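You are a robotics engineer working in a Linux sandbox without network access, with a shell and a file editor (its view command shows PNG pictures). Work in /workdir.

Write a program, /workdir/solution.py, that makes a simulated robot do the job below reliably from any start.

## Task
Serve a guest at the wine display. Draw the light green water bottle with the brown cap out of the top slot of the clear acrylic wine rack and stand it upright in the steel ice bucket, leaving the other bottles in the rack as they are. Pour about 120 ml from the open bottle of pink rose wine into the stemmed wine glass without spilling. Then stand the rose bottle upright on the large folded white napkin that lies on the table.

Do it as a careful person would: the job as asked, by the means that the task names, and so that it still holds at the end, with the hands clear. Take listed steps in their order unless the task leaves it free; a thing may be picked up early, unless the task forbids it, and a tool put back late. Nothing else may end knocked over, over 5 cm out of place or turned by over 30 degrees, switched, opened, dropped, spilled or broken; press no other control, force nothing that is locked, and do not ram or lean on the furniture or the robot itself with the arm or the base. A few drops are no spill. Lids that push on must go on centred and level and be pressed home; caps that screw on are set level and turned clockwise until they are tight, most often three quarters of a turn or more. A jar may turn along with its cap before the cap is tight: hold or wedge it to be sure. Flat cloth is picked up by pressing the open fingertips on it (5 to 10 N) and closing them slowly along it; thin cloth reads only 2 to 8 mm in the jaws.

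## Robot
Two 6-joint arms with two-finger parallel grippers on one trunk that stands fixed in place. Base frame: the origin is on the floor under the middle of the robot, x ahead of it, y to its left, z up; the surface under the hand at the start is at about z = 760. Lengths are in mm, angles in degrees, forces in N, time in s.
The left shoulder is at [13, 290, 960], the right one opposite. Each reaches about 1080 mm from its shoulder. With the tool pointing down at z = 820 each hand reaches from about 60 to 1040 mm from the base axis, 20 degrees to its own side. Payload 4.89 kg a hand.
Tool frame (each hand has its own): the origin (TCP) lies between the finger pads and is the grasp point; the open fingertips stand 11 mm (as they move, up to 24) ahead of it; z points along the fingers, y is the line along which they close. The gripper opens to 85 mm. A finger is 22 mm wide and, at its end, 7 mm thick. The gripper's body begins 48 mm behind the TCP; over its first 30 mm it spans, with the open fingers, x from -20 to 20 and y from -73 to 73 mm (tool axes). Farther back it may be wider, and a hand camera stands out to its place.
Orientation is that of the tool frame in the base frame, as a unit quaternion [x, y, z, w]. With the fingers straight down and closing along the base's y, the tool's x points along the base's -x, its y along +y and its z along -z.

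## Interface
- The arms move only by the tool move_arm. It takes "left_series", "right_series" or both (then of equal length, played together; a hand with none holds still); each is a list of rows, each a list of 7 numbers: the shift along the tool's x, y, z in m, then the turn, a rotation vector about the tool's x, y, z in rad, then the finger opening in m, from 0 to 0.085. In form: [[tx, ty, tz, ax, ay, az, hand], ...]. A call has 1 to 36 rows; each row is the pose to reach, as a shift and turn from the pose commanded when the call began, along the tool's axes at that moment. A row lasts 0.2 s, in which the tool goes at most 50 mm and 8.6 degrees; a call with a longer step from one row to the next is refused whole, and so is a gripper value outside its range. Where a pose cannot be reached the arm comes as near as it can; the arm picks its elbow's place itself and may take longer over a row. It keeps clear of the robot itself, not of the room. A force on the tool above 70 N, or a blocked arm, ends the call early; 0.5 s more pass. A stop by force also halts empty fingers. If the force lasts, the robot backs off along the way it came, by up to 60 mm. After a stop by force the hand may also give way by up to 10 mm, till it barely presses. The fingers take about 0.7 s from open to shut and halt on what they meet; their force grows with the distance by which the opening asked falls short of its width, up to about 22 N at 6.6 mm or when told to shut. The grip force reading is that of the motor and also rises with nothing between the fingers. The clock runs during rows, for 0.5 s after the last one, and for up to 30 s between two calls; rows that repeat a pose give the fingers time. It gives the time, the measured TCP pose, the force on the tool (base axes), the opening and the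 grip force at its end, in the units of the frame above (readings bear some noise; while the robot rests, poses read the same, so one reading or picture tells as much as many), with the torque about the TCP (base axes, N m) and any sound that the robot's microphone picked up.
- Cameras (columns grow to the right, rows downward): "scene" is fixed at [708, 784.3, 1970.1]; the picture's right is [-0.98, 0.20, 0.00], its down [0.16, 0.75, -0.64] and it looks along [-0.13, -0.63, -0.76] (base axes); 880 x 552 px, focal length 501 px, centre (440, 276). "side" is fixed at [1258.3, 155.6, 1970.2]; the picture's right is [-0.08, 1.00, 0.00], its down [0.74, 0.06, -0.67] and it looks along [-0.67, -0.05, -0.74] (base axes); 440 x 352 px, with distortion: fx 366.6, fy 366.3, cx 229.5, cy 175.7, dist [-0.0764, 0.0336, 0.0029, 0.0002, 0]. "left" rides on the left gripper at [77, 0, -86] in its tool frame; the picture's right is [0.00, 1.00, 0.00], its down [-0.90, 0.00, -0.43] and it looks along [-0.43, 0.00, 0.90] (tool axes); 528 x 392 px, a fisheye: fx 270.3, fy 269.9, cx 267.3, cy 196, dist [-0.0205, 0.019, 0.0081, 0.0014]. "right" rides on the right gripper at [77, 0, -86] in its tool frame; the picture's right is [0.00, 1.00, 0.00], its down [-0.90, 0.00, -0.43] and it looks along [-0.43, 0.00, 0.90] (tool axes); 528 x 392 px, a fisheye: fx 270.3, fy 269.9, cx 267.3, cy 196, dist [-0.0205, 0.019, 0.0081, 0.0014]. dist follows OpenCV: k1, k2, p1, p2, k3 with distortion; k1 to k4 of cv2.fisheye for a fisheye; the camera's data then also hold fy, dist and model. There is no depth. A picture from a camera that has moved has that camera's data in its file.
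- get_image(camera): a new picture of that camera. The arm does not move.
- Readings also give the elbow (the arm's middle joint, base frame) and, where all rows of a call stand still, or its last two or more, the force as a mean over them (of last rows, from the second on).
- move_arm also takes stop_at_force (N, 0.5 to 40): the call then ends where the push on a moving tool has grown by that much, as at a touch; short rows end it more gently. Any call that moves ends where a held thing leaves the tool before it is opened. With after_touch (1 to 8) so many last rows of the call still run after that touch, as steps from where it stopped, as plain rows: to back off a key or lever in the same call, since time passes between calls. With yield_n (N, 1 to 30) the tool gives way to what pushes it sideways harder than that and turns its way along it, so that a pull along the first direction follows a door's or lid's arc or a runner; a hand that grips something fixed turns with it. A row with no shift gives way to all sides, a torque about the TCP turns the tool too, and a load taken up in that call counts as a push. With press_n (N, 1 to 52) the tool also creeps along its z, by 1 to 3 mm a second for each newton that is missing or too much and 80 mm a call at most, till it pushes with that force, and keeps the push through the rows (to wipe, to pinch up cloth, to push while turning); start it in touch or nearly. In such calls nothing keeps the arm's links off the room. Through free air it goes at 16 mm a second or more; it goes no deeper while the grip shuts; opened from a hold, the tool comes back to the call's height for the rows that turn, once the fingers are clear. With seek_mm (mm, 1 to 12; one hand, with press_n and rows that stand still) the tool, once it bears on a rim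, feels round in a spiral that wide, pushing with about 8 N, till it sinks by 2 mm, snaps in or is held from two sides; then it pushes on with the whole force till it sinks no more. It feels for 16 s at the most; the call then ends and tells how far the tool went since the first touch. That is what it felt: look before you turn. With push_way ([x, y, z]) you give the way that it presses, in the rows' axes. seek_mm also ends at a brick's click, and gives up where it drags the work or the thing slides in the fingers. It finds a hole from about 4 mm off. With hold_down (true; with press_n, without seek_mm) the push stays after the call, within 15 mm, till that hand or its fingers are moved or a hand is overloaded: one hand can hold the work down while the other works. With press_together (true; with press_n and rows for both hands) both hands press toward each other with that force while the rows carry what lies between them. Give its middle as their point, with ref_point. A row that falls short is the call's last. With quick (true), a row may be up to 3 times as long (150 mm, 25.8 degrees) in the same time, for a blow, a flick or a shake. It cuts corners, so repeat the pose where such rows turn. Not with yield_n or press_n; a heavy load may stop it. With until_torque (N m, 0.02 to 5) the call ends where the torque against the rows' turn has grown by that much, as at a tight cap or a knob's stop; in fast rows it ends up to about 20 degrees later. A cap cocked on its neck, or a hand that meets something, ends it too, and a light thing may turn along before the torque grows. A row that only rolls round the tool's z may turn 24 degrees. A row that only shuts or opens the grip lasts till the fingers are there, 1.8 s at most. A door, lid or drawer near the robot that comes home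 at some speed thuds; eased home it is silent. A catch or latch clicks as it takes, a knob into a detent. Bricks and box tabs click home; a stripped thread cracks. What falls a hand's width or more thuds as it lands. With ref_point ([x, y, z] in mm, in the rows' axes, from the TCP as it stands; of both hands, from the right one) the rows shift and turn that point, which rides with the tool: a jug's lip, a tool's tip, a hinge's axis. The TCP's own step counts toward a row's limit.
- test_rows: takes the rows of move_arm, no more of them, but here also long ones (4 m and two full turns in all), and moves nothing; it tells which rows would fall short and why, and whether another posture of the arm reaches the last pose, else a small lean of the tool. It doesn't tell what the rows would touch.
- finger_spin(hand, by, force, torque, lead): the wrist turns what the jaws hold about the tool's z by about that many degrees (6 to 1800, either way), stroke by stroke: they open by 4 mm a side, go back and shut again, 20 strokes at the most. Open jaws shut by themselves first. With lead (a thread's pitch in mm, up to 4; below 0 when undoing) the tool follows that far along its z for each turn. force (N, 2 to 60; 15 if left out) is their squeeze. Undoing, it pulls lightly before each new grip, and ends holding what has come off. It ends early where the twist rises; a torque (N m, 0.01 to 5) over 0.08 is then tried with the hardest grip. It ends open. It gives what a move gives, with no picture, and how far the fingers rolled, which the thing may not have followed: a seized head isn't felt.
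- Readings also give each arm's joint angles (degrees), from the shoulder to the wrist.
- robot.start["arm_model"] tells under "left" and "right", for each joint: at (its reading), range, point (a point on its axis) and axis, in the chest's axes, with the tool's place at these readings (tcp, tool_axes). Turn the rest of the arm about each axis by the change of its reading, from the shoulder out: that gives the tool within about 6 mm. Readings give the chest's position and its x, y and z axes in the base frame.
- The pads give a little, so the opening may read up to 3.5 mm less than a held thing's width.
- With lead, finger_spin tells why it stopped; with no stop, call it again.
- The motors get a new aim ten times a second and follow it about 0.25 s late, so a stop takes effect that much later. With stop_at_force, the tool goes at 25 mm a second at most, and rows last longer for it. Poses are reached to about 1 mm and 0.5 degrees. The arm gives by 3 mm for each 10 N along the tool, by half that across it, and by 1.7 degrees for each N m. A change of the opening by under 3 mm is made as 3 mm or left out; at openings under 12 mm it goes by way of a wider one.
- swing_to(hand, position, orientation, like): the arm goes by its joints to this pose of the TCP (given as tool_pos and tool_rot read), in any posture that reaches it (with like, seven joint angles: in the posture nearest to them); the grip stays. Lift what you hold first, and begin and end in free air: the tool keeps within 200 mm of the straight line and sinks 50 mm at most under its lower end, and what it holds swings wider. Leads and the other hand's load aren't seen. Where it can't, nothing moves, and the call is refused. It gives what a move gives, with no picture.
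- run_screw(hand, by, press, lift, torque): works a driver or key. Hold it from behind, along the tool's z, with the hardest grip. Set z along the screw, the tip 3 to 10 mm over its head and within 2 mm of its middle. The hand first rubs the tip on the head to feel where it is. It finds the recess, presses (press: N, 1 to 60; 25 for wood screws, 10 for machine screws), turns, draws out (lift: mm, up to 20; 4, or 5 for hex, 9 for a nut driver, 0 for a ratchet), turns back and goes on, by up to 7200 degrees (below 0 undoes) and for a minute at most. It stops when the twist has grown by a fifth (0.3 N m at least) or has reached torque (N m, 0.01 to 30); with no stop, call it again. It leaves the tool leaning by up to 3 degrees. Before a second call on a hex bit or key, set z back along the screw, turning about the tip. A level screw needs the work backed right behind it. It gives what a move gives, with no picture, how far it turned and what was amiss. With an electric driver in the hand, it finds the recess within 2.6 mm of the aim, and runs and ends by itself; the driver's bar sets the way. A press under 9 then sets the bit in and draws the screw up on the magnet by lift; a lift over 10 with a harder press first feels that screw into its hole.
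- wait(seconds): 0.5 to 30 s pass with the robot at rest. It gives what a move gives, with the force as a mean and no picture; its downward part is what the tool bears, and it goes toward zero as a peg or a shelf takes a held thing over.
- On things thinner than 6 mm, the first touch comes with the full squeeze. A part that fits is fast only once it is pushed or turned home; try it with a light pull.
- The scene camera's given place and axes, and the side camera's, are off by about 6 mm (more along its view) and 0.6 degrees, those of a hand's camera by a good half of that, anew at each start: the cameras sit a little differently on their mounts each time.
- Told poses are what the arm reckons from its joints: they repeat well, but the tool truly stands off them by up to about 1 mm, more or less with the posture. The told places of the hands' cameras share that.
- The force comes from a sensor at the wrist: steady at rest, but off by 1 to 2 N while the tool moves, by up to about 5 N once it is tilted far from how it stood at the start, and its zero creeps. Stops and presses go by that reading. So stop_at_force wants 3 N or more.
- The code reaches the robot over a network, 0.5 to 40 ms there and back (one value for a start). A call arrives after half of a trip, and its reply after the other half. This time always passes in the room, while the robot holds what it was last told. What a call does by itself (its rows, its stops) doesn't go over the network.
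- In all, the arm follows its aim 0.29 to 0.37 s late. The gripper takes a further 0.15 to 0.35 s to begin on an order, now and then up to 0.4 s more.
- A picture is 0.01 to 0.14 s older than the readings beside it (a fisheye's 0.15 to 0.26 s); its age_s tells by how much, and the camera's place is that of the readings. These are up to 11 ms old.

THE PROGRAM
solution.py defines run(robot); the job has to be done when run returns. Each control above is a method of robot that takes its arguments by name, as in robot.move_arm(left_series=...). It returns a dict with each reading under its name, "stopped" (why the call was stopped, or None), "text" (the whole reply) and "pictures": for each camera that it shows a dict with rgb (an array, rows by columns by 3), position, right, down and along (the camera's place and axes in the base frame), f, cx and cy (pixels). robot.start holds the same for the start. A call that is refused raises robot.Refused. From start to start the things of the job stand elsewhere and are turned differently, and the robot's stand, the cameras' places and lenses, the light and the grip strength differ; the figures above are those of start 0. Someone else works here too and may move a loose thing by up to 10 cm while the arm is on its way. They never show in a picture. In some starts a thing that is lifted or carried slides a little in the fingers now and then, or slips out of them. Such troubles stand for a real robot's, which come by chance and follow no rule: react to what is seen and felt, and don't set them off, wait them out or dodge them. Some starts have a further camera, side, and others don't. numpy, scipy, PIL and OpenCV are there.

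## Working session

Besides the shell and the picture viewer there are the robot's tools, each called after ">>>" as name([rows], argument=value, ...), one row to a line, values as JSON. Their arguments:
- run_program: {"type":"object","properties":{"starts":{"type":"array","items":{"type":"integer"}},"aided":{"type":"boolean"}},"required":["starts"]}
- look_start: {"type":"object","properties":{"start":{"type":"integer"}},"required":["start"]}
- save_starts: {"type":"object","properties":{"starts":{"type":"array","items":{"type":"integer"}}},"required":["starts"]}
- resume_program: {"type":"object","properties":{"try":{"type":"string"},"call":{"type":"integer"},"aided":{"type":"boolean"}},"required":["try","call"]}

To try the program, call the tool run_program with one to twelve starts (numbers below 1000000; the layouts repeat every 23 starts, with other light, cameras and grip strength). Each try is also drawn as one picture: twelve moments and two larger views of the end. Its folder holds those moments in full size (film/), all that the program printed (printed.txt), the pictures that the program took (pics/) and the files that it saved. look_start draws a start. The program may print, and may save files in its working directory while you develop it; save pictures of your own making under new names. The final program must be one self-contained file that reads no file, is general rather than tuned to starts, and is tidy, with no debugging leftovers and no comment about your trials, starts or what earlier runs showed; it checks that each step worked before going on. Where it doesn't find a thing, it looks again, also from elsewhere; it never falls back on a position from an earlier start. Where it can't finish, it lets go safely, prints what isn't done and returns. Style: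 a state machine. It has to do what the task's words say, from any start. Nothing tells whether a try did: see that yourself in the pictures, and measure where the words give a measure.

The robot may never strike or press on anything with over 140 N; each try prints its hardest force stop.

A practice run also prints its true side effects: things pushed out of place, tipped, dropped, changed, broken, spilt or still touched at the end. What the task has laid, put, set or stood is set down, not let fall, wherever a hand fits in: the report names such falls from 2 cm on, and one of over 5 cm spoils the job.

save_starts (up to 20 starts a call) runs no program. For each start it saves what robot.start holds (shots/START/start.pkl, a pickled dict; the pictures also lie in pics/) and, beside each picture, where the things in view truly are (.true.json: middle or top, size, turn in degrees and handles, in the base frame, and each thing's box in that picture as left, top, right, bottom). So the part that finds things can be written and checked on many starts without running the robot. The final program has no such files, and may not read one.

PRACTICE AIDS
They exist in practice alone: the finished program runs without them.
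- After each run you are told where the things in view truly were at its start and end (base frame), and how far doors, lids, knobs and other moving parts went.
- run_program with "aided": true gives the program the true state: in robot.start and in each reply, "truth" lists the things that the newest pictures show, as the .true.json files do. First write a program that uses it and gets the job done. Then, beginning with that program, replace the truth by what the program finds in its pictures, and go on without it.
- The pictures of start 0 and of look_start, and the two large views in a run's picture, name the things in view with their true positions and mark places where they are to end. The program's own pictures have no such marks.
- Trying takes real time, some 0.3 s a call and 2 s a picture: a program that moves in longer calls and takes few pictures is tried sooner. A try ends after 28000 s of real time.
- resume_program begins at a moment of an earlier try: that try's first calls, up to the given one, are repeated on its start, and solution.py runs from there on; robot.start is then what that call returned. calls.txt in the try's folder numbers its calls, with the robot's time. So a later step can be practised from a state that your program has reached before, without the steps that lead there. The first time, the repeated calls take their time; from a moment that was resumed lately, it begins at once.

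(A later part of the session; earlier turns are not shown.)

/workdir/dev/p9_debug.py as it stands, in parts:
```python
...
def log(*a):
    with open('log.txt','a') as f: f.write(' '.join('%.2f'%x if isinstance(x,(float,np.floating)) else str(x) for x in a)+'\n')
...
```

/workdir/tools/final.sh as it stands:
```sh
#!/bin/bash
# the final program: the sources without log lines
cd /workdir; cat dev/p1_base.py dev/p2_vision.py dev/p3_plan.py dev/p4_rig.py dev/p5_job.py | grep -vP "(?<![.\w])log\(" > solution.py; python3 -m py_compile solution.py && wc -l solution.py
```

>>> run_program(starts=[9010,9006,9000], aided=true)

```text
start 9010: the program ran to its end; ended at 114 s after 70 calls; force stops 0; side effects: none; picture: runs/034_start9010/film.png
truly, at the start (base frame, mm): mineral water bottle middle [846.0, -3.0, 1203.0], turned 90.0 degrees; wine bucket top [381.0, 223.0, 764.0], turned -36.0 degrees; rose wine bottle middle [579.0, 81.0, 908.0], turned 142.0 degrees; wine glass middle [587.0, -119.0, 862.0], turned 169.0 degrees; folded napkin middle [376.0, -297.0, 763.0], turned -69.0 degrees; bottle opener middle [800.0, 325.0, 1247.0], turned -15.0 degrees; screw cap middle [703.0, 74.0, 1127.0], turned 90.0 degrees; screw cap middle [712.0, -3.0, 1202.0], turned 90.0 degrees; bottle stopper middle [785.0, 365.0, 1009.0], turned -102.0 degrees; ice bucket handle middle [346.0, 176.0, 927.0], turned to 93.0 degrees (shut 93.0, open -93.0); wooden block sign middle [780.0, 530.0, 1265.0], turned -86.0 degrees; bottle stopper middle [780.0, 485.0, 1073.0], turned -80.0 degrees; foil capsule middle [719.0, -79.0, 979.0], turned 90.0 degrees; foil capsule middle [734.0, -3.0, 1051.0], turned 90.0 degrees; ice bucket middle [381.0, 223.0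, 855.0], turned -36.0 degrees; white wine bottle middle [848.0, 74.0, 1128.0], turned 90.0 degrees
truly, at the end (base frame, mm): mineral water bottle middle [383.0, 223.0, 904.0], turned 134.0 degrees; rose wine bottle middle [579.0, 81.0, 908.0], turned 142.0 degrees; wine glass middle [587.0, -119.0, 862.0], turned 169.0 degrees; folded napkin middle [376.0, -297.0, 763.0], turned -69.0 degrees; screw cap middle [383.0, 223.0, 1038.0], turned 134.0 degrees; screw cap middle [703.0, 73.0, 1127.0], turned 90.0 degrees
truly, parts that move: ice bucket handle turns from 93 (shut) to -93 (open) degrees: 93 at the start, 93 to 93 on the way, 93 at the end
Not done or not confirmed: the wine is poured; the rose bottle stands on the napkin

start 9006: the program ran to its end; ended at 119 s after 72 calls; force stops 0; side effects: none; picture: runs/034_start9006/film.png
truly, at the start (base frame, mm): mineral water bottle middle [846.0, -3.0, 1203.0], turned 90.0 degrees; wine bucket top [433.0, 336.0, 764.0], turned 175.0 degrees; rose wine bottle middle [430.0, -97.0, 908.0], turned 149.0 degrees; wine glass middle [622.0, -89.0, 862.0], turned 131.0 degrees; folded napkin middle [318.0, -288.0, 763.0], turned 9.0 degrees; screw cap middle [712.0, -3.0, 1202.0], turned 90.0 degrees
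truly, at the end (base frame, mm): mineral water bottle middle [430.0, 336.0, 904.0], turned 135.0 degrees; wine bucket top [433.0, 336.0, 764.0], turned 175.0 degrees; rose wine bottle middle [430.0, -97.0, 908.0], turned 149.0 degrees; wine glass middle [622.0, -89.0, 862.0], turned 131.0 degrees; folded napkin middle [318.0, -288.0, 763.0], turned 9.0 degrees; screw cap middle [430.0, 336.0, 1038.0], turned 135.0 degrees; screw cap middle [703.0, 73.0, 1127.0], turned 90.0 degrees
truly, parts that move: ice bucket handle turns from 93 (shut) to -93 (open) degrees: 93 at the start, 93 to 93 on the way, 93 at the end
Not done or not confirmed: the wine is poured; the rose bottle stands on the napkin

start 9000: the program ran to its end; ended at 121 s after 74 calls; force stops 0; side effects: none; picture: runs/034_start9000/film.png
truly, at the start (base frame, mm): mineral water bottle middle [846.0, -53.0, 1203.0], turned 90.0 degrees; wine bucket top [358.0, 285.0, 764.0], turned 90.0 degrees; rose wine bottle middle [280.0, -21.0, 908.0], turned 29.0 degrees; wine glass middle [576.0, -31.0, 862.0], turned -164.0 degrees; folded napkin middle [366.0, -261.0, 763.0], turned 47.0 degrees; bottle opener middle [800.0, 275.0, 1247.0], turned -15.0 degrees; ice bucket handle middle [417.0, 284.0, 927.0], turned to 93.0 degrees (shut 93.0, open -93.0); wooden block sign middle [780.0, 480.0, 1265.0], turned -86.0 degrees; screw cap middle [703.0, 24.0, 1127.0], turned 90.0 degrees; bottle stopper middle [780.0, 435.0, 1073.0], turned -80.0 degrees; bottle stopper middle [785.0, 315.0, 1009.0], turned -102.0 degrees; screw cap middle [712.0, -53.0, 1202.0], turned 90.0 degrees; ice bucket middle [358.0, 285.0, 855.0], turned 90.0 degrees; foil capsule middle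 [734.0, -53.0, 1051.0], turned 90.0 degrees; whisky bottle middle [780.0, 435.0, 943.0], turned -80.0 degrees
truly, at the end (base frame, mm): mineral water bottle middle [351.0, 288.0, 904.0], turned 138.0 degrees; rose wine bottle middle [280.0, -21.0, 908.0], turned 29.0 degrees; wine glass middle [576.0, -31.0, 862.0], turned -164.0 degrees; folded napkin middle [366.0, -261.0, 763.0], turned 47.0 degrees; screw cap middle [351.0, 288.0, 1038.0], turned 138.0 degrees; bottle opener middle [800.0, 275.0, 1247.0], turned -15.0 degrees; screw cap middle [703.0, 23.0, 1127.0], turned 90.0 degrees
truly, parts that move: ice bucket handle turns from 93 (shut) to -93 (open) degrees: 93 at the start, 93 to 93 on the way, 93 at the end
Not done or not confirmed: the wine is poured; the rose bottle stands on the napkin
```

```bash
cd /workdir && for s in 9010 9006 9000; do echo == $s; sed -n '/STATE turn_water/,/STATE check_water/p' runs/034_start$s/log.txt | grep -v "joints allow" | cut -c1-150; done
```

```text
== 9010
STATE turn_water 51.10
STATE plumb_water 69.60
  pic 41 left
cap 1.35 0 [ 331.33   44.   1380.33]
spot [ 340.1   30.  1429.5] [ 331.33   44.   1380.33]
lean [ -8.67  14.   185.33]
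STATE hand_over 72.40
  pic 44 left
cap 1.47 0 [ 337.     31.   1384.78]
  pic 46 left
cap 1.43 0 [ 337.33   30.67 1383.44]
plumb cap [ -2.67   0.67 188.44]
take left 33.80 23.80
  HELD mineral water bottle left [ -1.71  -0.39 106.5 ] tilt 1 50 81.80
STATE place_water 83.70
  pic 55 left
near bucket 0.48 [377.5 217.5]
  pic 57 left
near bucket 0.42 [380.  222.5]
  stopped 60 stopped in row 19 (left hand): the force on the tool changed by as much as was asked; the commanded pose now lies on the row's line, as f
touch -0.30 [0.2, -1.2, -9.6]
  stopped 61 stopped in row 5 (left hand): the force on the tool changed by as much as was asked; the commanded pose now lies on the row's line, as fa
touch -0.30 [0.6, -0.3, -8.7]
down [ 380.5  222.8 1011.7] [0.6, -0.3, -8.7]
STATE check_water 107.30
== 9006
STATE turn_water 52.30
  HELD mineral water bottle right [42.61 -0.12  2.18] tilt 93 30 54.00
STATE plumb_water 71.30
  HELD mineral water bottle right [40.7  -0.23  5.02] tilt 5 40 73.00
  pic 41 left
cap 1.36 0 [ 331.33   43.   1376.33]
spot [ 339.7   30.1 1429.5] [ 331.33   43.   1376.33]
  pic 43 left
cap 1.25 0 [ 330.67   44.67 1381.67]
spot [ 395.3   90.5 1429.8] [ 330.67   44.67 1381.67]
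lean [ -9.33  14.67 186.67]
STATE hand_over 75.40
  pic 46 left
cap 1.40 0 [ 340.67   29.   1374.56]
  pic 48 left
cap 1.44 0 [ 340.33   29.   1375.89]
plumb cap [  0.33  -1.   180.89]
take left 35.20 18.00
  HELD mineral water bottle left [  1.6    1.02 105.3 ] tilt 1 52 85.00
STATE place_water 86.90
  pic 57 left
near bucket 0.53 [428.75 340.  ]
  pic 59 left
near bucket 0.50 [431.25 332.5 ]
  stopped 62 stopped in row 20 (left hand): the force on the tool changed by as much as was asked; the commanded pose now lies on the row's line, as f
touch -1.30 [0.0, -0.7, -8.7]
  stopped 63 stopped in row 5 (left hand): the force on the tool changed by as much as was asked; the commanded pose now lies on the row's line, as fa
touch -1.30 [0.1, -0.7, -8.6]
down [ 431.7  332.4 1010.7] [0.1, -0.7, -8.6]
STATE check_water 111.90
== 9000
STATE turn_water 53.50
  HELD mineral water bottle right [37.01 -0.69  6.28] tilt 3 39 72.90
STATE plumb_water 72.90
  pic 41 left
cap 1.39 0 [ 331.67   40.   1374.11]
spot [ 340.2   30.5 1430.3] [ 331.67   40.   1374.11]
  pic 43 left
cap 1.29 0 [ 332.     43.67 1379.  ]
spot [ 395.5   90.  1429.5] [ 332.     43.67 1379.  ]
  pic 45 left
cap 1.48 0 [ 332.     40.67 1373.22]
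spot [ 300.5   39.9 1434.8] [ 332.     40.67 1373.22]
lean [ -8.    10.67 178.22]
STATE hand_over 78.40
  pic 48 left
cap 1.46 0 [ 341.     31.   1375.05]
  pic 50 left
cap 1.46 0 [ 341.33   31.   1374.16]
plumb cap [  1.33   1.   179.16]
take left 33.50 24.20
  HELD mineral water bottle left [  2.08   1.58 108.01] tilt 1 54 87.80
STATE place_water 89.70
  pic 59 left
near bucket 0.44 [356.25 286.25]
  pic 61 left
near bucket 0.46 [355.   286.25]
  stopped 64 stopped in row 18 (left hand): the force on the tool changed by as much as was asked; the commanded pose now lies on the row's line, as f
touch 0.40 [-0.2, -0.2, -8.8]
  stopped 65 stopped in row 5 (left hand): the force on the tool changed by as much as was asked; the commanded pose now lies on the row's line, as fa
touch 0.50 [-0.1, -0.3, -8.6]
down [ 355.   286.3 1012.5] [-0.1, -0.3, -8.6]
STATE check_water 113.70
```

```bash
cd /workdir && grep -n "log(" dev/p2_vision.py dev/p5_job.py dev/p4_rig.py dev/p3_plan.py | cut -c1-150; python3 - <<'EOF'
import glob,collections,numpy as np,re
S=collections.defaultdict(list)
logs=[f for f in sorted(glob.glob('/workdir/runs/0*/log.txt')) if int(f.split('/')[3][:3])>=17]
print(len(logs),sorted({f.split('/')[3][:3] for f in logs}))
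for f in logs:
    st=None
    for l in open(f):
        w=l.split()
        if not w: continue
        if w[0]=='STATE': st=w[1]; continue
        if l.startswith(' '): continue
        try:
            if w[0] in('near','any','anywhere','shift'): S[(st,w[0],w[1])].append((float(w[2]),f.split('/')[3]))
            elif w[0] in('cap','foot','held','level','spot','rosefoot','pink','wine','upright'): S[(st,w[0])].append((float(w[1]),f.split('/')[3]))
        except Exception: pass
for k,v in S.items():
    a=np.array([x for x,_ in v]); print(k,len(a),'min %.2f p5 %.2f med %.2f'%(a.min(),np.percentile(a,5),np.median(a)),min(v)[1])
EOF
```

```text
dev/p2_vision.py:13:        red, green, blue = np.moveaxis(np.log(smooth + 12), 2, 0)
dev/p2_vision.py:146:    log('anywhere',name,match[best],match[np.linalg.norm(area.places-area.places[best],axis=-1)>40].max(),area.places[best])
dev/p2_vision.py:156:    log('near',name,match[best],area.places[best])
dev/p2_vision.py:183:    log('spot',match.max(),match[np.abs(tips[:,1]-tips[np.argmax(match),1])>30].max(),tips[np.argmax(match)])
dev/p2_vision.py:190:    log('cap',match,0,tip)
dev/p2_vision.py:249:    log('level',match.max(),levels[np.argmax(match)],wine_volume(levels[np.argmax(match)]))
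dev/p2_vision.py:270:    log('foot',match,best)
dev/p2_vision.py:289:    log('held',match.max(),feet[np.argmax(match)])
dev/p2_vision.py:308:    log('tilt',match.max(),tilt,wine_volume(levels[np.argmax(match)], tilt))
dev/p5_job.py:44:                log('STATE',state.__name__,self.rig.reading['clock'])
dev/p5_job.py:48:                log('TROUBLE',state.__name__,trouble,self.rig.reading['clock'])
dev/p5_job.py:98:        log('watch',len(options))
dev/p5_job.py:133:        log('take',hand,rig.width(hand),rig.reading[hand+'_grip_force'])
dev/p5_job.py:174:            log('shift',hand,shift)
dev/p5_job.py:261:        log('lean', tip - grip)
dev/p5_job.py:276:        log('plumb cap', tip - HANDOVER[0])
dev/p5_job.py:303:        log('down',rig.pose('left')[0],rig.reading['left_force'])
dev/p5_job.py:333:                log('choose',options[-1])
dev/p5_job.py:409:            log('pour plan',plan[0],plan[1].angle,plan[1].way)
dev/p5_job.py:446:            log('V0',self.full,np.array(self.readings,float))
dev/p5_job.py:453:        log('POURED',left and self.full-left)
dev/p5_job.py:472:            log('creep',float(rig.reading["clock"]),slant(rig.pose(self.hand))-goal,left-self.rest)
dev/p5_job.py:497:        log('napkin plan',plan)
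dev/p5_job.py:527:        log('down',rig.pose(hand)[0],rig.reading[hand+'_force'],standing)
dev/p5_job.py:536:        x=read_upright_wine(rig.look(hand), at(place, TABLE+NAPKIN_HEIGHT)); log('AFTER',x and self.full-x)
dev/p4_rig.py:88:                log('refused',refusal,joints,step)
dev/p4_rig.py:94:            if np.abs(self.joints(hand)-joints).max()>6: log('off',joints,self.joints(hand))
dev/p4_rig.py:107:            log('touch',self.aim[hand][0][2]-expected,self.reading[hand+'_force'])
72 ['017', '018', '019', '020', '021', '022', '023', '026', '027', '028', '029', '034']Traceback (most recent call last):
  File "<stdin>", line 17, in <module>
    return umr_minimum(a, axis, None, out, keepdims, initial, where)
ValueError: zero-size array to reduction operation minimum which has no identity
```

```bash
cd /workdir && cat > tools/margins.py <<'EOF'
import glob,collections,numpy as np,re,sys
S=collections.defaultdict(list)
logs=[f for f in sorted(glob.glob('/workdir/runs/0*/log.txt')) if int(f.split('/')[3][:3])>=int(sys.argv[1])]
print(len(logs),sorted({f.split('/')[3][:3] for f in logs}))
for f in logs:
    st=None; run=f.split('/')[3]
    for l in open(f):
        w=l.split()
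        if not w: continue
        if w[0]=='STATE': st=w[1]; continue
        if l.startswith(' '): continue
        try:
            if w[0] in('near','anywhere'): x=float(w[2]); S[(st,w[0],w[1])].append((x,run))
            if w[0]=='anywhere': x=float(w[2])-float(w[3]); S[(st,'lead',w[1])].append((x,run))
            if w[0] in('cap','foot','held','level','spot','tilt','touch'): x=float(w[1]); S[(st,w[0])].append((x,run))
            if w[0]=='take': x=float(w[2]); S[(st,'width')].append((x,run))
            if w[0]=='foot': v=[float(t) for t in l.split('[')[1].split(']')[0].split()]; S[(st,'footoff')].append((float(np.hypot(*v[:2])),run))
        except ValueError: pass
for k,v in S.items():
    a=np.array([x for x,_ in v]); print(*k,'n',len(a),'min %.2f p5 %.2f med %.2f max %.2f'%(a.min(),np.percentile(a,5),np.median(a),a.max()),min(v)[1][:13])
EOF
python3 tools/margins.py 17
```

```text
72 ['017', '018', '019', '020', '021', '022', '023', '026', '027', '028', '029', '034']
survey anywhere bucket n 118 min 0.65 p5 0.68 med 0.78 max 0.97 018_start1
survey lead bucket n 118 min 0.32 p5 0.36 med 0.46 max 0.65 018_start1
survey anywhere glass n 126 min 0.06 p5 0.08 med 0.46 max 0.79 017_start189
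survey lead glass n 126 min 0.00 p5 0.01 med 0.40 max 0.64 017_start189
survey anywhere rose n 118 min 0.39 p5 0.62 med 0.84 max 0.98 034_start9010
survey lead rose n 118 min 0.21 p5 0.47 med 0.69 max 0.82 034_start9010
survey anywhere tumbler n 118 min 0.05 p5 0.08 med 0.29 max 0.49 017_start214
survey lead tumbler n 118 min 0.00 p5 0.01 med 0.20 max 0.40 017_start214
survey anywhere napkin n 118 min 0.71 p5 0.89 med 0.95 max 0.98 026_start5043
survey lead napkin n 118 min 0.19 p5 0.34 med 0.45 max 0.54 026_start5043
find_water spot n 29 min 0.79 p5 0.79 med 0.83 max 0.88 018_start214
find_water cap n 87 min 0.67 p5 0.95 med 1.50 max 1.62 017_start214
draw_water width n 29 min 31.40 p5 31.50 med 31.60 max 31.70 017_start336
take_body width n 29 min 76.20 p5 76.30 med 76.40 max 76.80 017_start336
hand_over cap n 58 min 1.21 p5 1.27 med 1.40 max 1.47 017_start360
hand_over width n 29 min 31.20 p5 31.76 med 33.70 max 36.00 021_start16
place_water near bucket n 74 min 0.13 p5 0.40 med 0.48 max 0.63 021_start14
place_water touch n 58 min -1.30 p5 -1.10 med 0.60 max 2.80 034_start9006
check_water cap n 29 min 1.18 p5 1.24 med 1.38 max 1.49 034_start9000
reach_rose near rose n 102 min -0.01 p5 0.02 med 0.78 max 1.00 021_start16
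grip_rose foot n 73 min 0.44 p5 0.59 med 0.75 max 1.00 026_start5043
grip_rose footoff n 73 min 0.20 p5 0.28 med 1.52 max 4.22 020_start12
grip_rose level n 146 min 0.31 p5 0.48 med 0.72 max 0.94 017_start360
grip_rose width n 73 min 74.70 p5 74.80 med 75.20 max 75.70 027_start7
lift_rose held n 73 min 0.30 p5 0.34 med 0.54 max 0.72 026_start5043
carry_to_glass near glass n 74 min -0.04 p5 0.03 med 0.75 max 0.96 021_start3
carry_to_glass held n 67 min 0.06 p5 0.36 med 0.50 max 0.70 017_start214
pour held n 268 min 0.09 p5 0.28 med 0.42 max 0.63 017_start214
pour tilt n 201 min 4.39 p5 17.49 med 38.49 max 71.57 017_start214
pour near glass n 67 min 0.33 p5 0.39 med 0.73 max 0.94 019_start214
carry_to_napkin near napkin n 36 min 0.73 p5 0.85 med 0.99 max 1.00 018_start6
carry_to_napkin held n 24 min 0.31 p5 0.35 med 0.49 max 0.65 021_start6
place_rose near napkin n 24 min 0.51 p5 0.56 med 0.85 max 0.98 018_start6
place_rose touch n 48 min -1.90 p5 -1.13 med 0.85 max 7.60 017_start117
check_rose level n 24 min 0.21 p5 0.24 med 0.64 max 0.81 017_start117
check_rose near rose n 24 min 0.65 p5 0.77 med 0.91 max 1.00 019_start214
check_rose near napkin n 24 min 0.53 p5 0.61 med 0.83 max 0.90 018_start6
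first touch n 1 min 141.50 p5 141.50 med 141.50 max 141.50 019_start214
carry_to_glass anywhere glass n 7 min 0.36 p5 0.40 med 0.71 max 0.95 021_start11
carry_to_glass lead glass n 7 min 0.34 p5 0.38 med 0.71 max 0.93 021_start11
place_water anywhere bucket n 1 min 0.74 p5 0.74 med 0.74 max 0.74 021_start14
place_water lead bucket n 1 min 0.41 p5 0.41 med 0.41 max 0.41 021_start14
give_up touch n 4 min 0.80 p5 0.83 med 4.15 max 7.40 021_start19
lift_rose touch n 5 min 25.80 p5 27.32 med 37.90 max 61.60 021_start9
carry_to_glass touch n 1 min 9.60 p5 9.60 med 9.60 max 9.60 026_start5043
plumb_water cap n 6 min 1.25 p5 1.26 med 1.35 max 1.48 034_start9006
```

```bash
cd /workdir && tools/final.sh && md5sum solution.py && diff dev/solution_final_bd65.py solution.py; awk 'length>120' solution.py | wc -l; cp solution.py dev/solution_final_plumb.py; python3 -c "print([(s,s%23) for s in range(12006,12030)])"
```

```text
1409 solution.py
707c451d291450d42a7b4f31cd69f1e4  solution.py
447a448,454
> def spot_upright_cap(view, guess):
>     """The top of the cap of a bottle that is about upright, within a hand's width of a guess, or None."""
>     tips = guess + grid(np.arange(-56, 57, 4.0), np.arange(-56, 57, 4.0), np.arange(-48, 17, 8.0)).reshape(-1, 3)
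>     match = cap_match([view], tips, -UP)
>     return fit_cap([view], tips[np.argmax(match)], (3, 3, 4), -UP) if match.max() > 0.7 else None
> 
> 
1039a1047,1060
>         return self.plumb_water
> 
>     def plumb_water(self):
>         """The bottle may lean in the jaws. The left hand finds its cap, and the right hand turns it plumb."""
>         rig, (grip, axes), tip = self.rig, HANDOVER, None
>         self.check_hold()
>         for offset in ((0, 0, 55), (55, 60, 55), (-40, 10, 60)):
>             if tip is None:
>                 self.go("left", (grip + BODY_GRIP * UP + offset, DOWN), 0)
>                 tip = spot_upright_cap(rig.look("left"), grip + BODY_GRIP * UP)
>         if tip is None:
>             raise Trouble("the cap is not to be seen from above")
>         rig.move("right", grip, Rotation.from_rotvec(np.cross(unit(tip - grip), UP)).as_matrix() @ axes)
>         self.cap = grip + min(BODY_GRIP, np.linalg.norm(tip - grip)) * UP
1044c1065
<         rig, views = self.rig, []
---
>         rig, tip, views = self.rig, self.cap, []
1046,1047d1066
<         tip = HANDOVER[0] + BODY_GRIP * UP
<         self.go("left", (tip + 55 * UP, DOWN), 0)
1053c1072
<                 raise Trouble("the cap is not to be seen from above")
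---
>                 raise Trouble("the cap is not under the hand")
0
[(12006, 0), (12007, 1), (12008, 2), (12009, 3), (12010, 4), (12011, 5), (12012, 6), (12013, 7), (12014, 8), (12015, 9), (12016, 10), (12017, 11), (12018, 12), (12019, 13), (12020, 14), (12021, 15), (12022, 16), (12023, 17), (12024, 18), (12025, 19), (12026, 20), (12027, 21), (12028, 22), (12029, 0)]
```

>>> run_program(starts=[12006,12007,12008,12009,12010,12011,12012,12013,12014,12015,12016])

```text
start 12006: the program ran to its end; ended at 257 s after 156 calls; force stops 0; side effects: none; picture: runs/035_start12006/film.png
truly, at the start (base frame, mm): mineral water bottle middle [846.0, -3.0, 1203.0], turned 90.0 degrees; wine bucket top [404.0, 431.0, 764.0], turned 124.0 degrees; rose wine bottle middle [287.0, 174.0, 908.0], turned -5.0 degrees; wine glass middle [527.0, -45.0, 862.0], turned 146.0 degrees; folded napkin middle [340.0, -276.0, 763.0], turned 82.0 degrees; screw cap middle [712.0, -3.0, 1202.0], turned 90.0 degrees; foil capsule middle [719.0, -79.0, 979.0], turned 90.0 degrees; foil capsule middle [734.0, -3.0, 1051.0], turned 90.0 degrees; screw cap middle [703.0, 74.0, 1127.0], turned 90.0 degrees; cocktail napkin middle [901.0, -81.0, 1321.0], its own corners [[848.0, -31.0, 1319.0], [847.0, -33.0, 1320.0], [848.0, -34.0, 1320.0], [850.0, -32.0, 1321.0]], 26% lying open
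truly, at the end (base frame, mm): mineral water bottle middle [404.0, 424.0, 904.0], turned 134.0 degrees; rose wine bottle middle [339.0, -274.0, 915.0], turned 1.0 degrees; wine glass middle [527.0, -45.0, 862.0], turned 146.0 degrees; folded napkin middle [340.0, -276.0, 763.0], turned 82.0 degrees
truly, parts that move: ice bucket handle turns from 93 (shut) to -93 (open) degrees: 93 at the start, 93 to 93 on the way, 93 at the end; power and volume knob turns from 0 (shut) to 240 (open) degrees: 0 at the start, 0 to 0 on the way, 0 at the end
The guest is served.

start 12007: the program ran to its end; ended at 239 s after 150 calls; force stops 0; side effects: none; picture: runs/035_start12007/film.png
truly, at the start (base frame, mm): mineral water bottle middle [846.0, 47.0, 1203.0], turned 90.0 degrees; wine bucket top [504.0, 252.0, 764.0], turned -84.0 degrees; rose wine bottle middle [418.0, 19.0, 908.0], turned 107.0 degrees; wine glass middle [574.0, 58.0, 862.0], turned -25.0 degrees; folded napkin middle [372.0, -360.0, 763.0], turned 155.0 degrees
truly, at the end (base frame, mm): mineral water bottle middle [498.0, 251.0, 904.0], turned 132.0 degrees; rose wine bottle middle [375.0, -358.0, 915.0], turned 125.0 degrees; wine glass middle [574.0, 58.0, 862.0], turned -25.0 degrees; folded napkin middle [372.0, -360.0, 763.0], turned 155.0 degrees
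truly, parts that move: ice bucket handle turns from 93 (shut) to -93 (open) degrees: 93 at the start, 93 to 93 on the way, 93 at the end
The guest is served.

start 12008: the program ran to its end; ended at 237 s after 144 calls; force stops 0; side effects: none; picture: runs/035_start12008/film.png
truly, at the start (base frame, mm): mineral water bottle middle [796.0, -3.0, 1203.0], turned 90.0 degrees; wine bucket top [433.0, 176.0, 764.0], turned 81.0 degrees; rose wine bottle middle [227.0, 72.0, 908.0], turned 90.0 degrees; wine glass middle [512.0, -57.0, 862.0], turned -25.0 degrees; folded napkin middle [322.0, -143.0, 763.0], turned -28.0 degrees; screw cap middle [662.0, -3.0, 1202.0], turned 90.0 degrees
truly, at the end (base frame, mm): mineral water bottle middle [426.0, 173.0, 904.0], turned 134.0 degrees; rose wine bottle middle [315.0, -142.0, 915.0], turned 109.0 degrees; wine glass middle [512.0, -57.0, 862.0], turned -25.0 degrees; folded napkin middle [322.0, -143.0, 763.0], turned -28.0 degrees
truly, parts that move: ice bucket handle turns from 93 (shut) to -93 (open) degrees: 93 at the start, 93 to 93 on the way, 93 at the end
The guest is served.

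start 12009: the program ran to its end; ended at 242 s after 145 calls; force stops 0; side effects: none; picture: runs/035_start12009/film.png
truly, at the start (base frame, mm): mineral water bottle middle [846.0, -3.0, 1203.0], turned 90.0 degrees; wine bucket top [475.0, 161.0, 764.0], turned -79.0 degrees; rose wine bottle middle [308.0, -38.0, 908.0], turned 171.0 degrees; wine glass middle [517.0, -18.0, 862.0], turned -122.0 degrees; folded napkin middle [382.0, -295.0, 763.0], turned -65.0 degrees; bottle opener middle [800.0, 325.0, 1247.0], turned -15.0 degrees; ice bucket handle middle [417.0, 151.0, 927.0], turned to 93.0 degrees (shut 93.0, open -93.0); screw cap middle [712.0, -3.0, 1202.0], turned 90.0 degrees; bottle stopper middle [785.0, 365.0, 1009.0], turned -102.0 degrees; wooden block sign middle [780.0, 530.0, 1265.0], turned -86.0 degrees; bottle stopper middle [780.0, 485.0, 1073.0], turned -80.0 degrees; foil capsule middle [734.0, -3.0, 1051.0], turned 90.0 degrees; ice bucket middle [475.0, 161.0, 855.0], turned -79.0 degrees; white wine bottle middle [848.0, 74.0, 1128.0], turned 90.0 degrees
truly, at the end (base frame, mm): mineral water bottle middle [477.0, 157.0, 904.0], turned 133.0 degrees; rose wine bottle middle [376.0, -288.0, 915.0], turned 145.0 degrees; wine glass middle [517.0, -18.0, 862.0], turned -122.0 degrees; folded napkin middle [382.0, -295.0, 763.0], turned -65.0 degrees
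truly, parts that move: ice bucket handle turns from 93 (shut) to -93 (open) degrees: 93 at the start, 93 to 93 on the way, 93 at the end
The guest is served.

start 12010: the program ran to its end; ended at 250 s after 154 calls; force stops 0; side effects: none; picture: runs/035_start12010/film.png
truly, at the start (base frame, mm): mineral water bottle middle [846.0, -53.0, 1203.0], turned 90.0 degrees; wine bucket top [430.0, 239.0, 764.0], turned 25.0 degrees; rose wine bottle middle [483.0, 42.0, 908.0], turned 54.0 degrees; wine glass middle [624.0, -104.0, 862.0], turned 153.0 degrees; folded napkin middle [355.0, -189.0, 763.0], turned -155.0 degrees; screw cap middle [712.0, -53.0, 1202.0], turned 90.0 degrees; foil capsule middle [719.0, -129.0, 979.0], turned 90.0 degrees; foil capsule middle [734.0, -53.0, 1051.0], turned 90.0 degrees; screw cap middle [703.0, 24.0, 1127.0], turned 90.0 degrees; cocktail napkin middle [901.0, -131.0, 1321.0], its own corners [[848.0, -81.0, 1319.0], [847.0, -83.0, 1320.0], [848.0, -84.0, 1320.0], [850.0, -82.0, 1321.0]], 26% lying open; marble board middle [901.0, -73.0, 1312.0], turned -88.0 degrees
truly, at the end (base frame, mm): mineral water bottle middle [420.0, 233.0, 904.0], turned 136.0 degrees; rose wine bottle middle [351.0, -188.0, 915.0], turned 74.0 degrees; wine glass middle [624.0, -104.0, 862.0], turned 153.0 degrees; folded napkin middle [355.0, -189.0, 763.0], turned -155.0 degrees
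truly, parts that move: ice bucket handle turns from 93 (shut) to -93 (open) degrees: 93 at the start, 93 to 93 on the way, 93 at the end
The guest is served.

start 12011: the program ran to its end; ended at 259 s after 152 calls; force stops 0; side effects: none; picture: runs/035_start12011/film.png
truly, at the start (base frame, mm): mineral water bottle middle [846.0, -103.0, 1203.0], turned 90.0 degrees; wine bucket top [327.0, 293.0, 764.0], turned -28.0 degrees; rose wine bottle middle [361.0, -121.0, 908.0], turned -111.0 degrees; wine glass middle [658.0, 8.0, 862.0], turned -177.0 degrees; folded napkin middle [371.0, -325.0, 763.0], turned -16.0 degrees; bottle opener middle [800.0, 225.0, 1247.0], turned -15.0 degrees; wooden block sign middle [780.0, 430.0, 1265.0], turned -86.0 degrees; bottle stopper middle [780.0, 385.0, 1073.0], turned -80.0 degrees; bottle stopper middle [785.0, 265.0, 1009.0], turned -102.0 degrees; ice bucket handle middle [298.0, 241.0, 927.0], turned to 93.0 degrees (shut 93.0, open -93.0); screw cap middle [703.0, -27.0, 1127.0], turned 90.0 degrees; ice bucket middle [327.0, 293.0, 855.0], turned -28.0 degrees; screw cap middle [712.0, -103.0, 1202.0], turned 90.0 degrees; whisky bottle middle [780.0, 385.0, 943.0], turned -80.0 degrees; stemless wine glass middle [790.0, 620.0, 1289.0], turned -80.0 degrees
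truly, at the end (base frame, mm): mineral water bottle middle [321.0, 289.0, 904.0], turned 134.0 degrees; rose wine bottle middle [367.0, -317.0, 915.0], turned -176.0 degrees; wine glass middle [658.0, 8.0, 862.0], turned -177.0 degrees; folded napkin middle [371.0, -325.0, 763.0], turned -16.0 degrees; screw cap middle [321.0, 289.0, 1038.0], turned 134.0 degrees
truly, parts that move: ice bucket handle turns from 93 (shut) to -93 (open) degrees: 93 at the start, 93 to 93 on the way, 93 at the end
The guest is served.

start 12012: the program ran to its end; ended at 255 s after 152 calls; force stops 0; side effects: none; picture: runs/035_start12012/film.png
truly, at the start (base frame, mm): mineral water bottle middle [896.0, -53.0, 1203.0], turned 90.0 degrees; wine bucket top [426.0, 37.0, 764.0], turned 169.0 degrees; rose wine bottle middle [606.0, 3.0, 908.0], turned 33.0 degrees; wine glass middle [601.0, -134.0, 862.0], turned 2.0 degrees; folded napkin middle [387.0, -232.0, 763.0], turned 30.0 degrees
truly, at the end (base frame, mm): mineral water bottle middle [422.0, 48.0, 904.0], turned 138.0 degrees; rose wine bottle middle [393.0, -242.0, 915.0], turned 110.0 degrees; wine glass middle [601.0, -134.0, 862.0], turned 2.0 degrees; folded napkin middle [387.0, -232.0, 763.0], turned 30.0 degrees
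truly, parts that move: ice bucket handle turns from 93 (shut) to -93 (open) degrees: 93 at the start, 93 to 93 on the way, 93 at the end
The guest is served.

start 12013: the program ran to its end; ended at 244 s after 146 calls; force stops 0; side effects: none; picture: runs/035_start12013/film.png
truly, at the start (base frame, mm): mineral water bottle middle [846.0, -53.0, 1203.0], turned 90.0 degrees; wine bucket top [358.0, 285.0, 764.0], turned 90.0 degrees; rose wine bottle middle [280.0, -21.0, 908.0], turned 29.0 degrees; wine glass middle [576.0, -31.0, 862.0], turned -164.0 degrees; folded napkin middle [366.0, -261.0, 763.0], turned 47.0 degrees
truly, at the end (base frame, mm): mineral water bottle middle [352.0, 288.0, 904.0], turned 136.0 degrees; rose wine bottle middle [362.0, -259.0, 915.0], turned 48.0 degrees; wine glass middle [576.0, -31.0, 862.0], turned -164.0 degrees; folded napkin middle [366.0, -261.0, 763.0], turned 47.0 degrees; screw cap middle [352.0, 288.0, 1038.0], turned 136.0 degrees
truly, parts that move: ice bucket handle turns from 93 (shut) to -93 (open) degrees: 93 at the start, 93 to 93 on the way, 93 at the end
The guest is served.

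start 12014: the program ran to its end; ended at 250 s after 145 calls; force stops 0; side effects: none; picture: runs/035_start12014/film.png
truly, at the start (base frame, mm): mineral water bottle middle [846.0, -3.0, 1203.0], turned 90.0 degrees; wine bucket top [441.0, 357.0, 764.0], turned -101.0 degrees; rose wine bottle middle [298.0, 65.0, 908.0], turned -168.0 degrees; wine glass middle [620.0, 8.0, 862.0], turned -6.0 degrees; folded napkin middle [341.0, -408.0, 763.0], turned 138.0 degrees
truly, at the end (base frame, mm): mineral water bottle middle [435.0, 359.0, 904.0], turned 134.0 degrees; rose wine bottle middle [344.0, -407.0, 915.0], turned 147.0 degrees; wine glass middle [620.0, 8.0, 862.0], turned -6.0 degrees; folded napkin middle [341.0, -408.0, 763.0], turned 138.0 degrees
truly, parts that move: ice bucket handle turns from 93 (shut) to -93 (open) degrees: 93 at the start, 93 to 93 on the way, 93 at the end
The guest is served.

start 12015: the program ran to its end; ended at 255 s after 151 calls; force stops 0; side effects: none; picture: runs/035_start12015/film.png
truly, at the start (base frame, mm): mineral water bottle middle [846.0, -3.0, 1203.0], turned 90.0 degrees; wine bucket top [424.0, 317.0, 764.0], turned -55.0 degrees; rose wine bottle middle [562.0, -21.0, 908.0], turned 105.0 degrees; wine glass middle [517.0, 94.0, 862.0], turned 95.0 degrees; folded napkin middle [321.0, -219.0, 763.0], turned 48.0 degrees; screw cap middle [712.0, -3.0, 1202.0], turned 90.0 degrees; foil capsule middle [719.0, -79.0, 979.0], turned 90.0 degrees; foil capsule middle [734.0, -3.0, 1051.0], turned 90.0 degrees; screw cap middle [703.0, 74.0, 1127.0], turned 90.0 degrees; cocktail napkin middle [901.0, -81.0, 1321.0], its own corners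 [[848.0, -31.0, 1319.0], [847.0, -33.0, 1320.0], [848.0, -34.0, 1320.0], [850.0, -32.0, 1321.0]], 26% lying open
truly, at the end (base frame, mm): mineral water bottle middle [415.0, 314.0, 904.0], turned 132.0 degrees; wine bucket top [424.0, 317.0, 764.0], turned -55.0 degrees; rose wine bottle middle [316.0, -216.0, 915.0], turned 133.0 degrees; wine glass middle [517.0, 94.0, 862.0], turned 95.0 degrees; folded napkin middle [321.0, -219.0, 763.0], turned 48.0 degrees; screw cap middle [415.0, 314.0, 1038.0], turned 132.0 degrees
truly, parts that move: ice bucket handle turns from 93 (shut) to -93 (open) degrees: 93 at the start, 93 to 93 on the way, 93 at the end; middle table drawer slides from 0 (shut) to 330 (open) mm: 0 at the start, 0 to 0 on the way, 0 at the end; right table drawer slides from 0 (shut) to 330 (open) mm: 0 at the start, 0 to 0 on the way, 0 at the end
The guest is served.

start 12016: the program ran to its end; ended at 240 s after 140 calls; force stops 0; side effects: none; picture: runs/035_start12016/film.png
truly, at the start (base frame, mm): mineral water bottle middle [896.0, -53.0, 1203.0], turned 90.0 degrees; wine bucket top [505.0, 172.0, 764.0], turned 20.0 degrees; rose wine bottle middle [417.0, -21.0, 908.0], turned -54.0 degrees; wine glass middle [596.0, -3.0, 862.0], turned -23.0 degrees; folded napkin middle [390.0, -416.0, 763.0], turned 59.0 degrees
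truly, at the end (base frame, mm): mineral water bottle middle [499.0, 176.0, 904.0], turned 137.0 degrees; rose wine bottle middle [384.0, -413.0, 915.0], turned -64.0 degrees; wine glass middle [596.0, -3.0, 862.0], turned -23.0 degrees; folded napkin middle [390.0, -416.0, 763.0], turned 59.0 degrees
truly, parts that move: ice bucket handle turns from 93 (shut) to -93 (open) degrees: 93 at the start, 93 to 93 on the way, 93 at the end
The guest is served.
```

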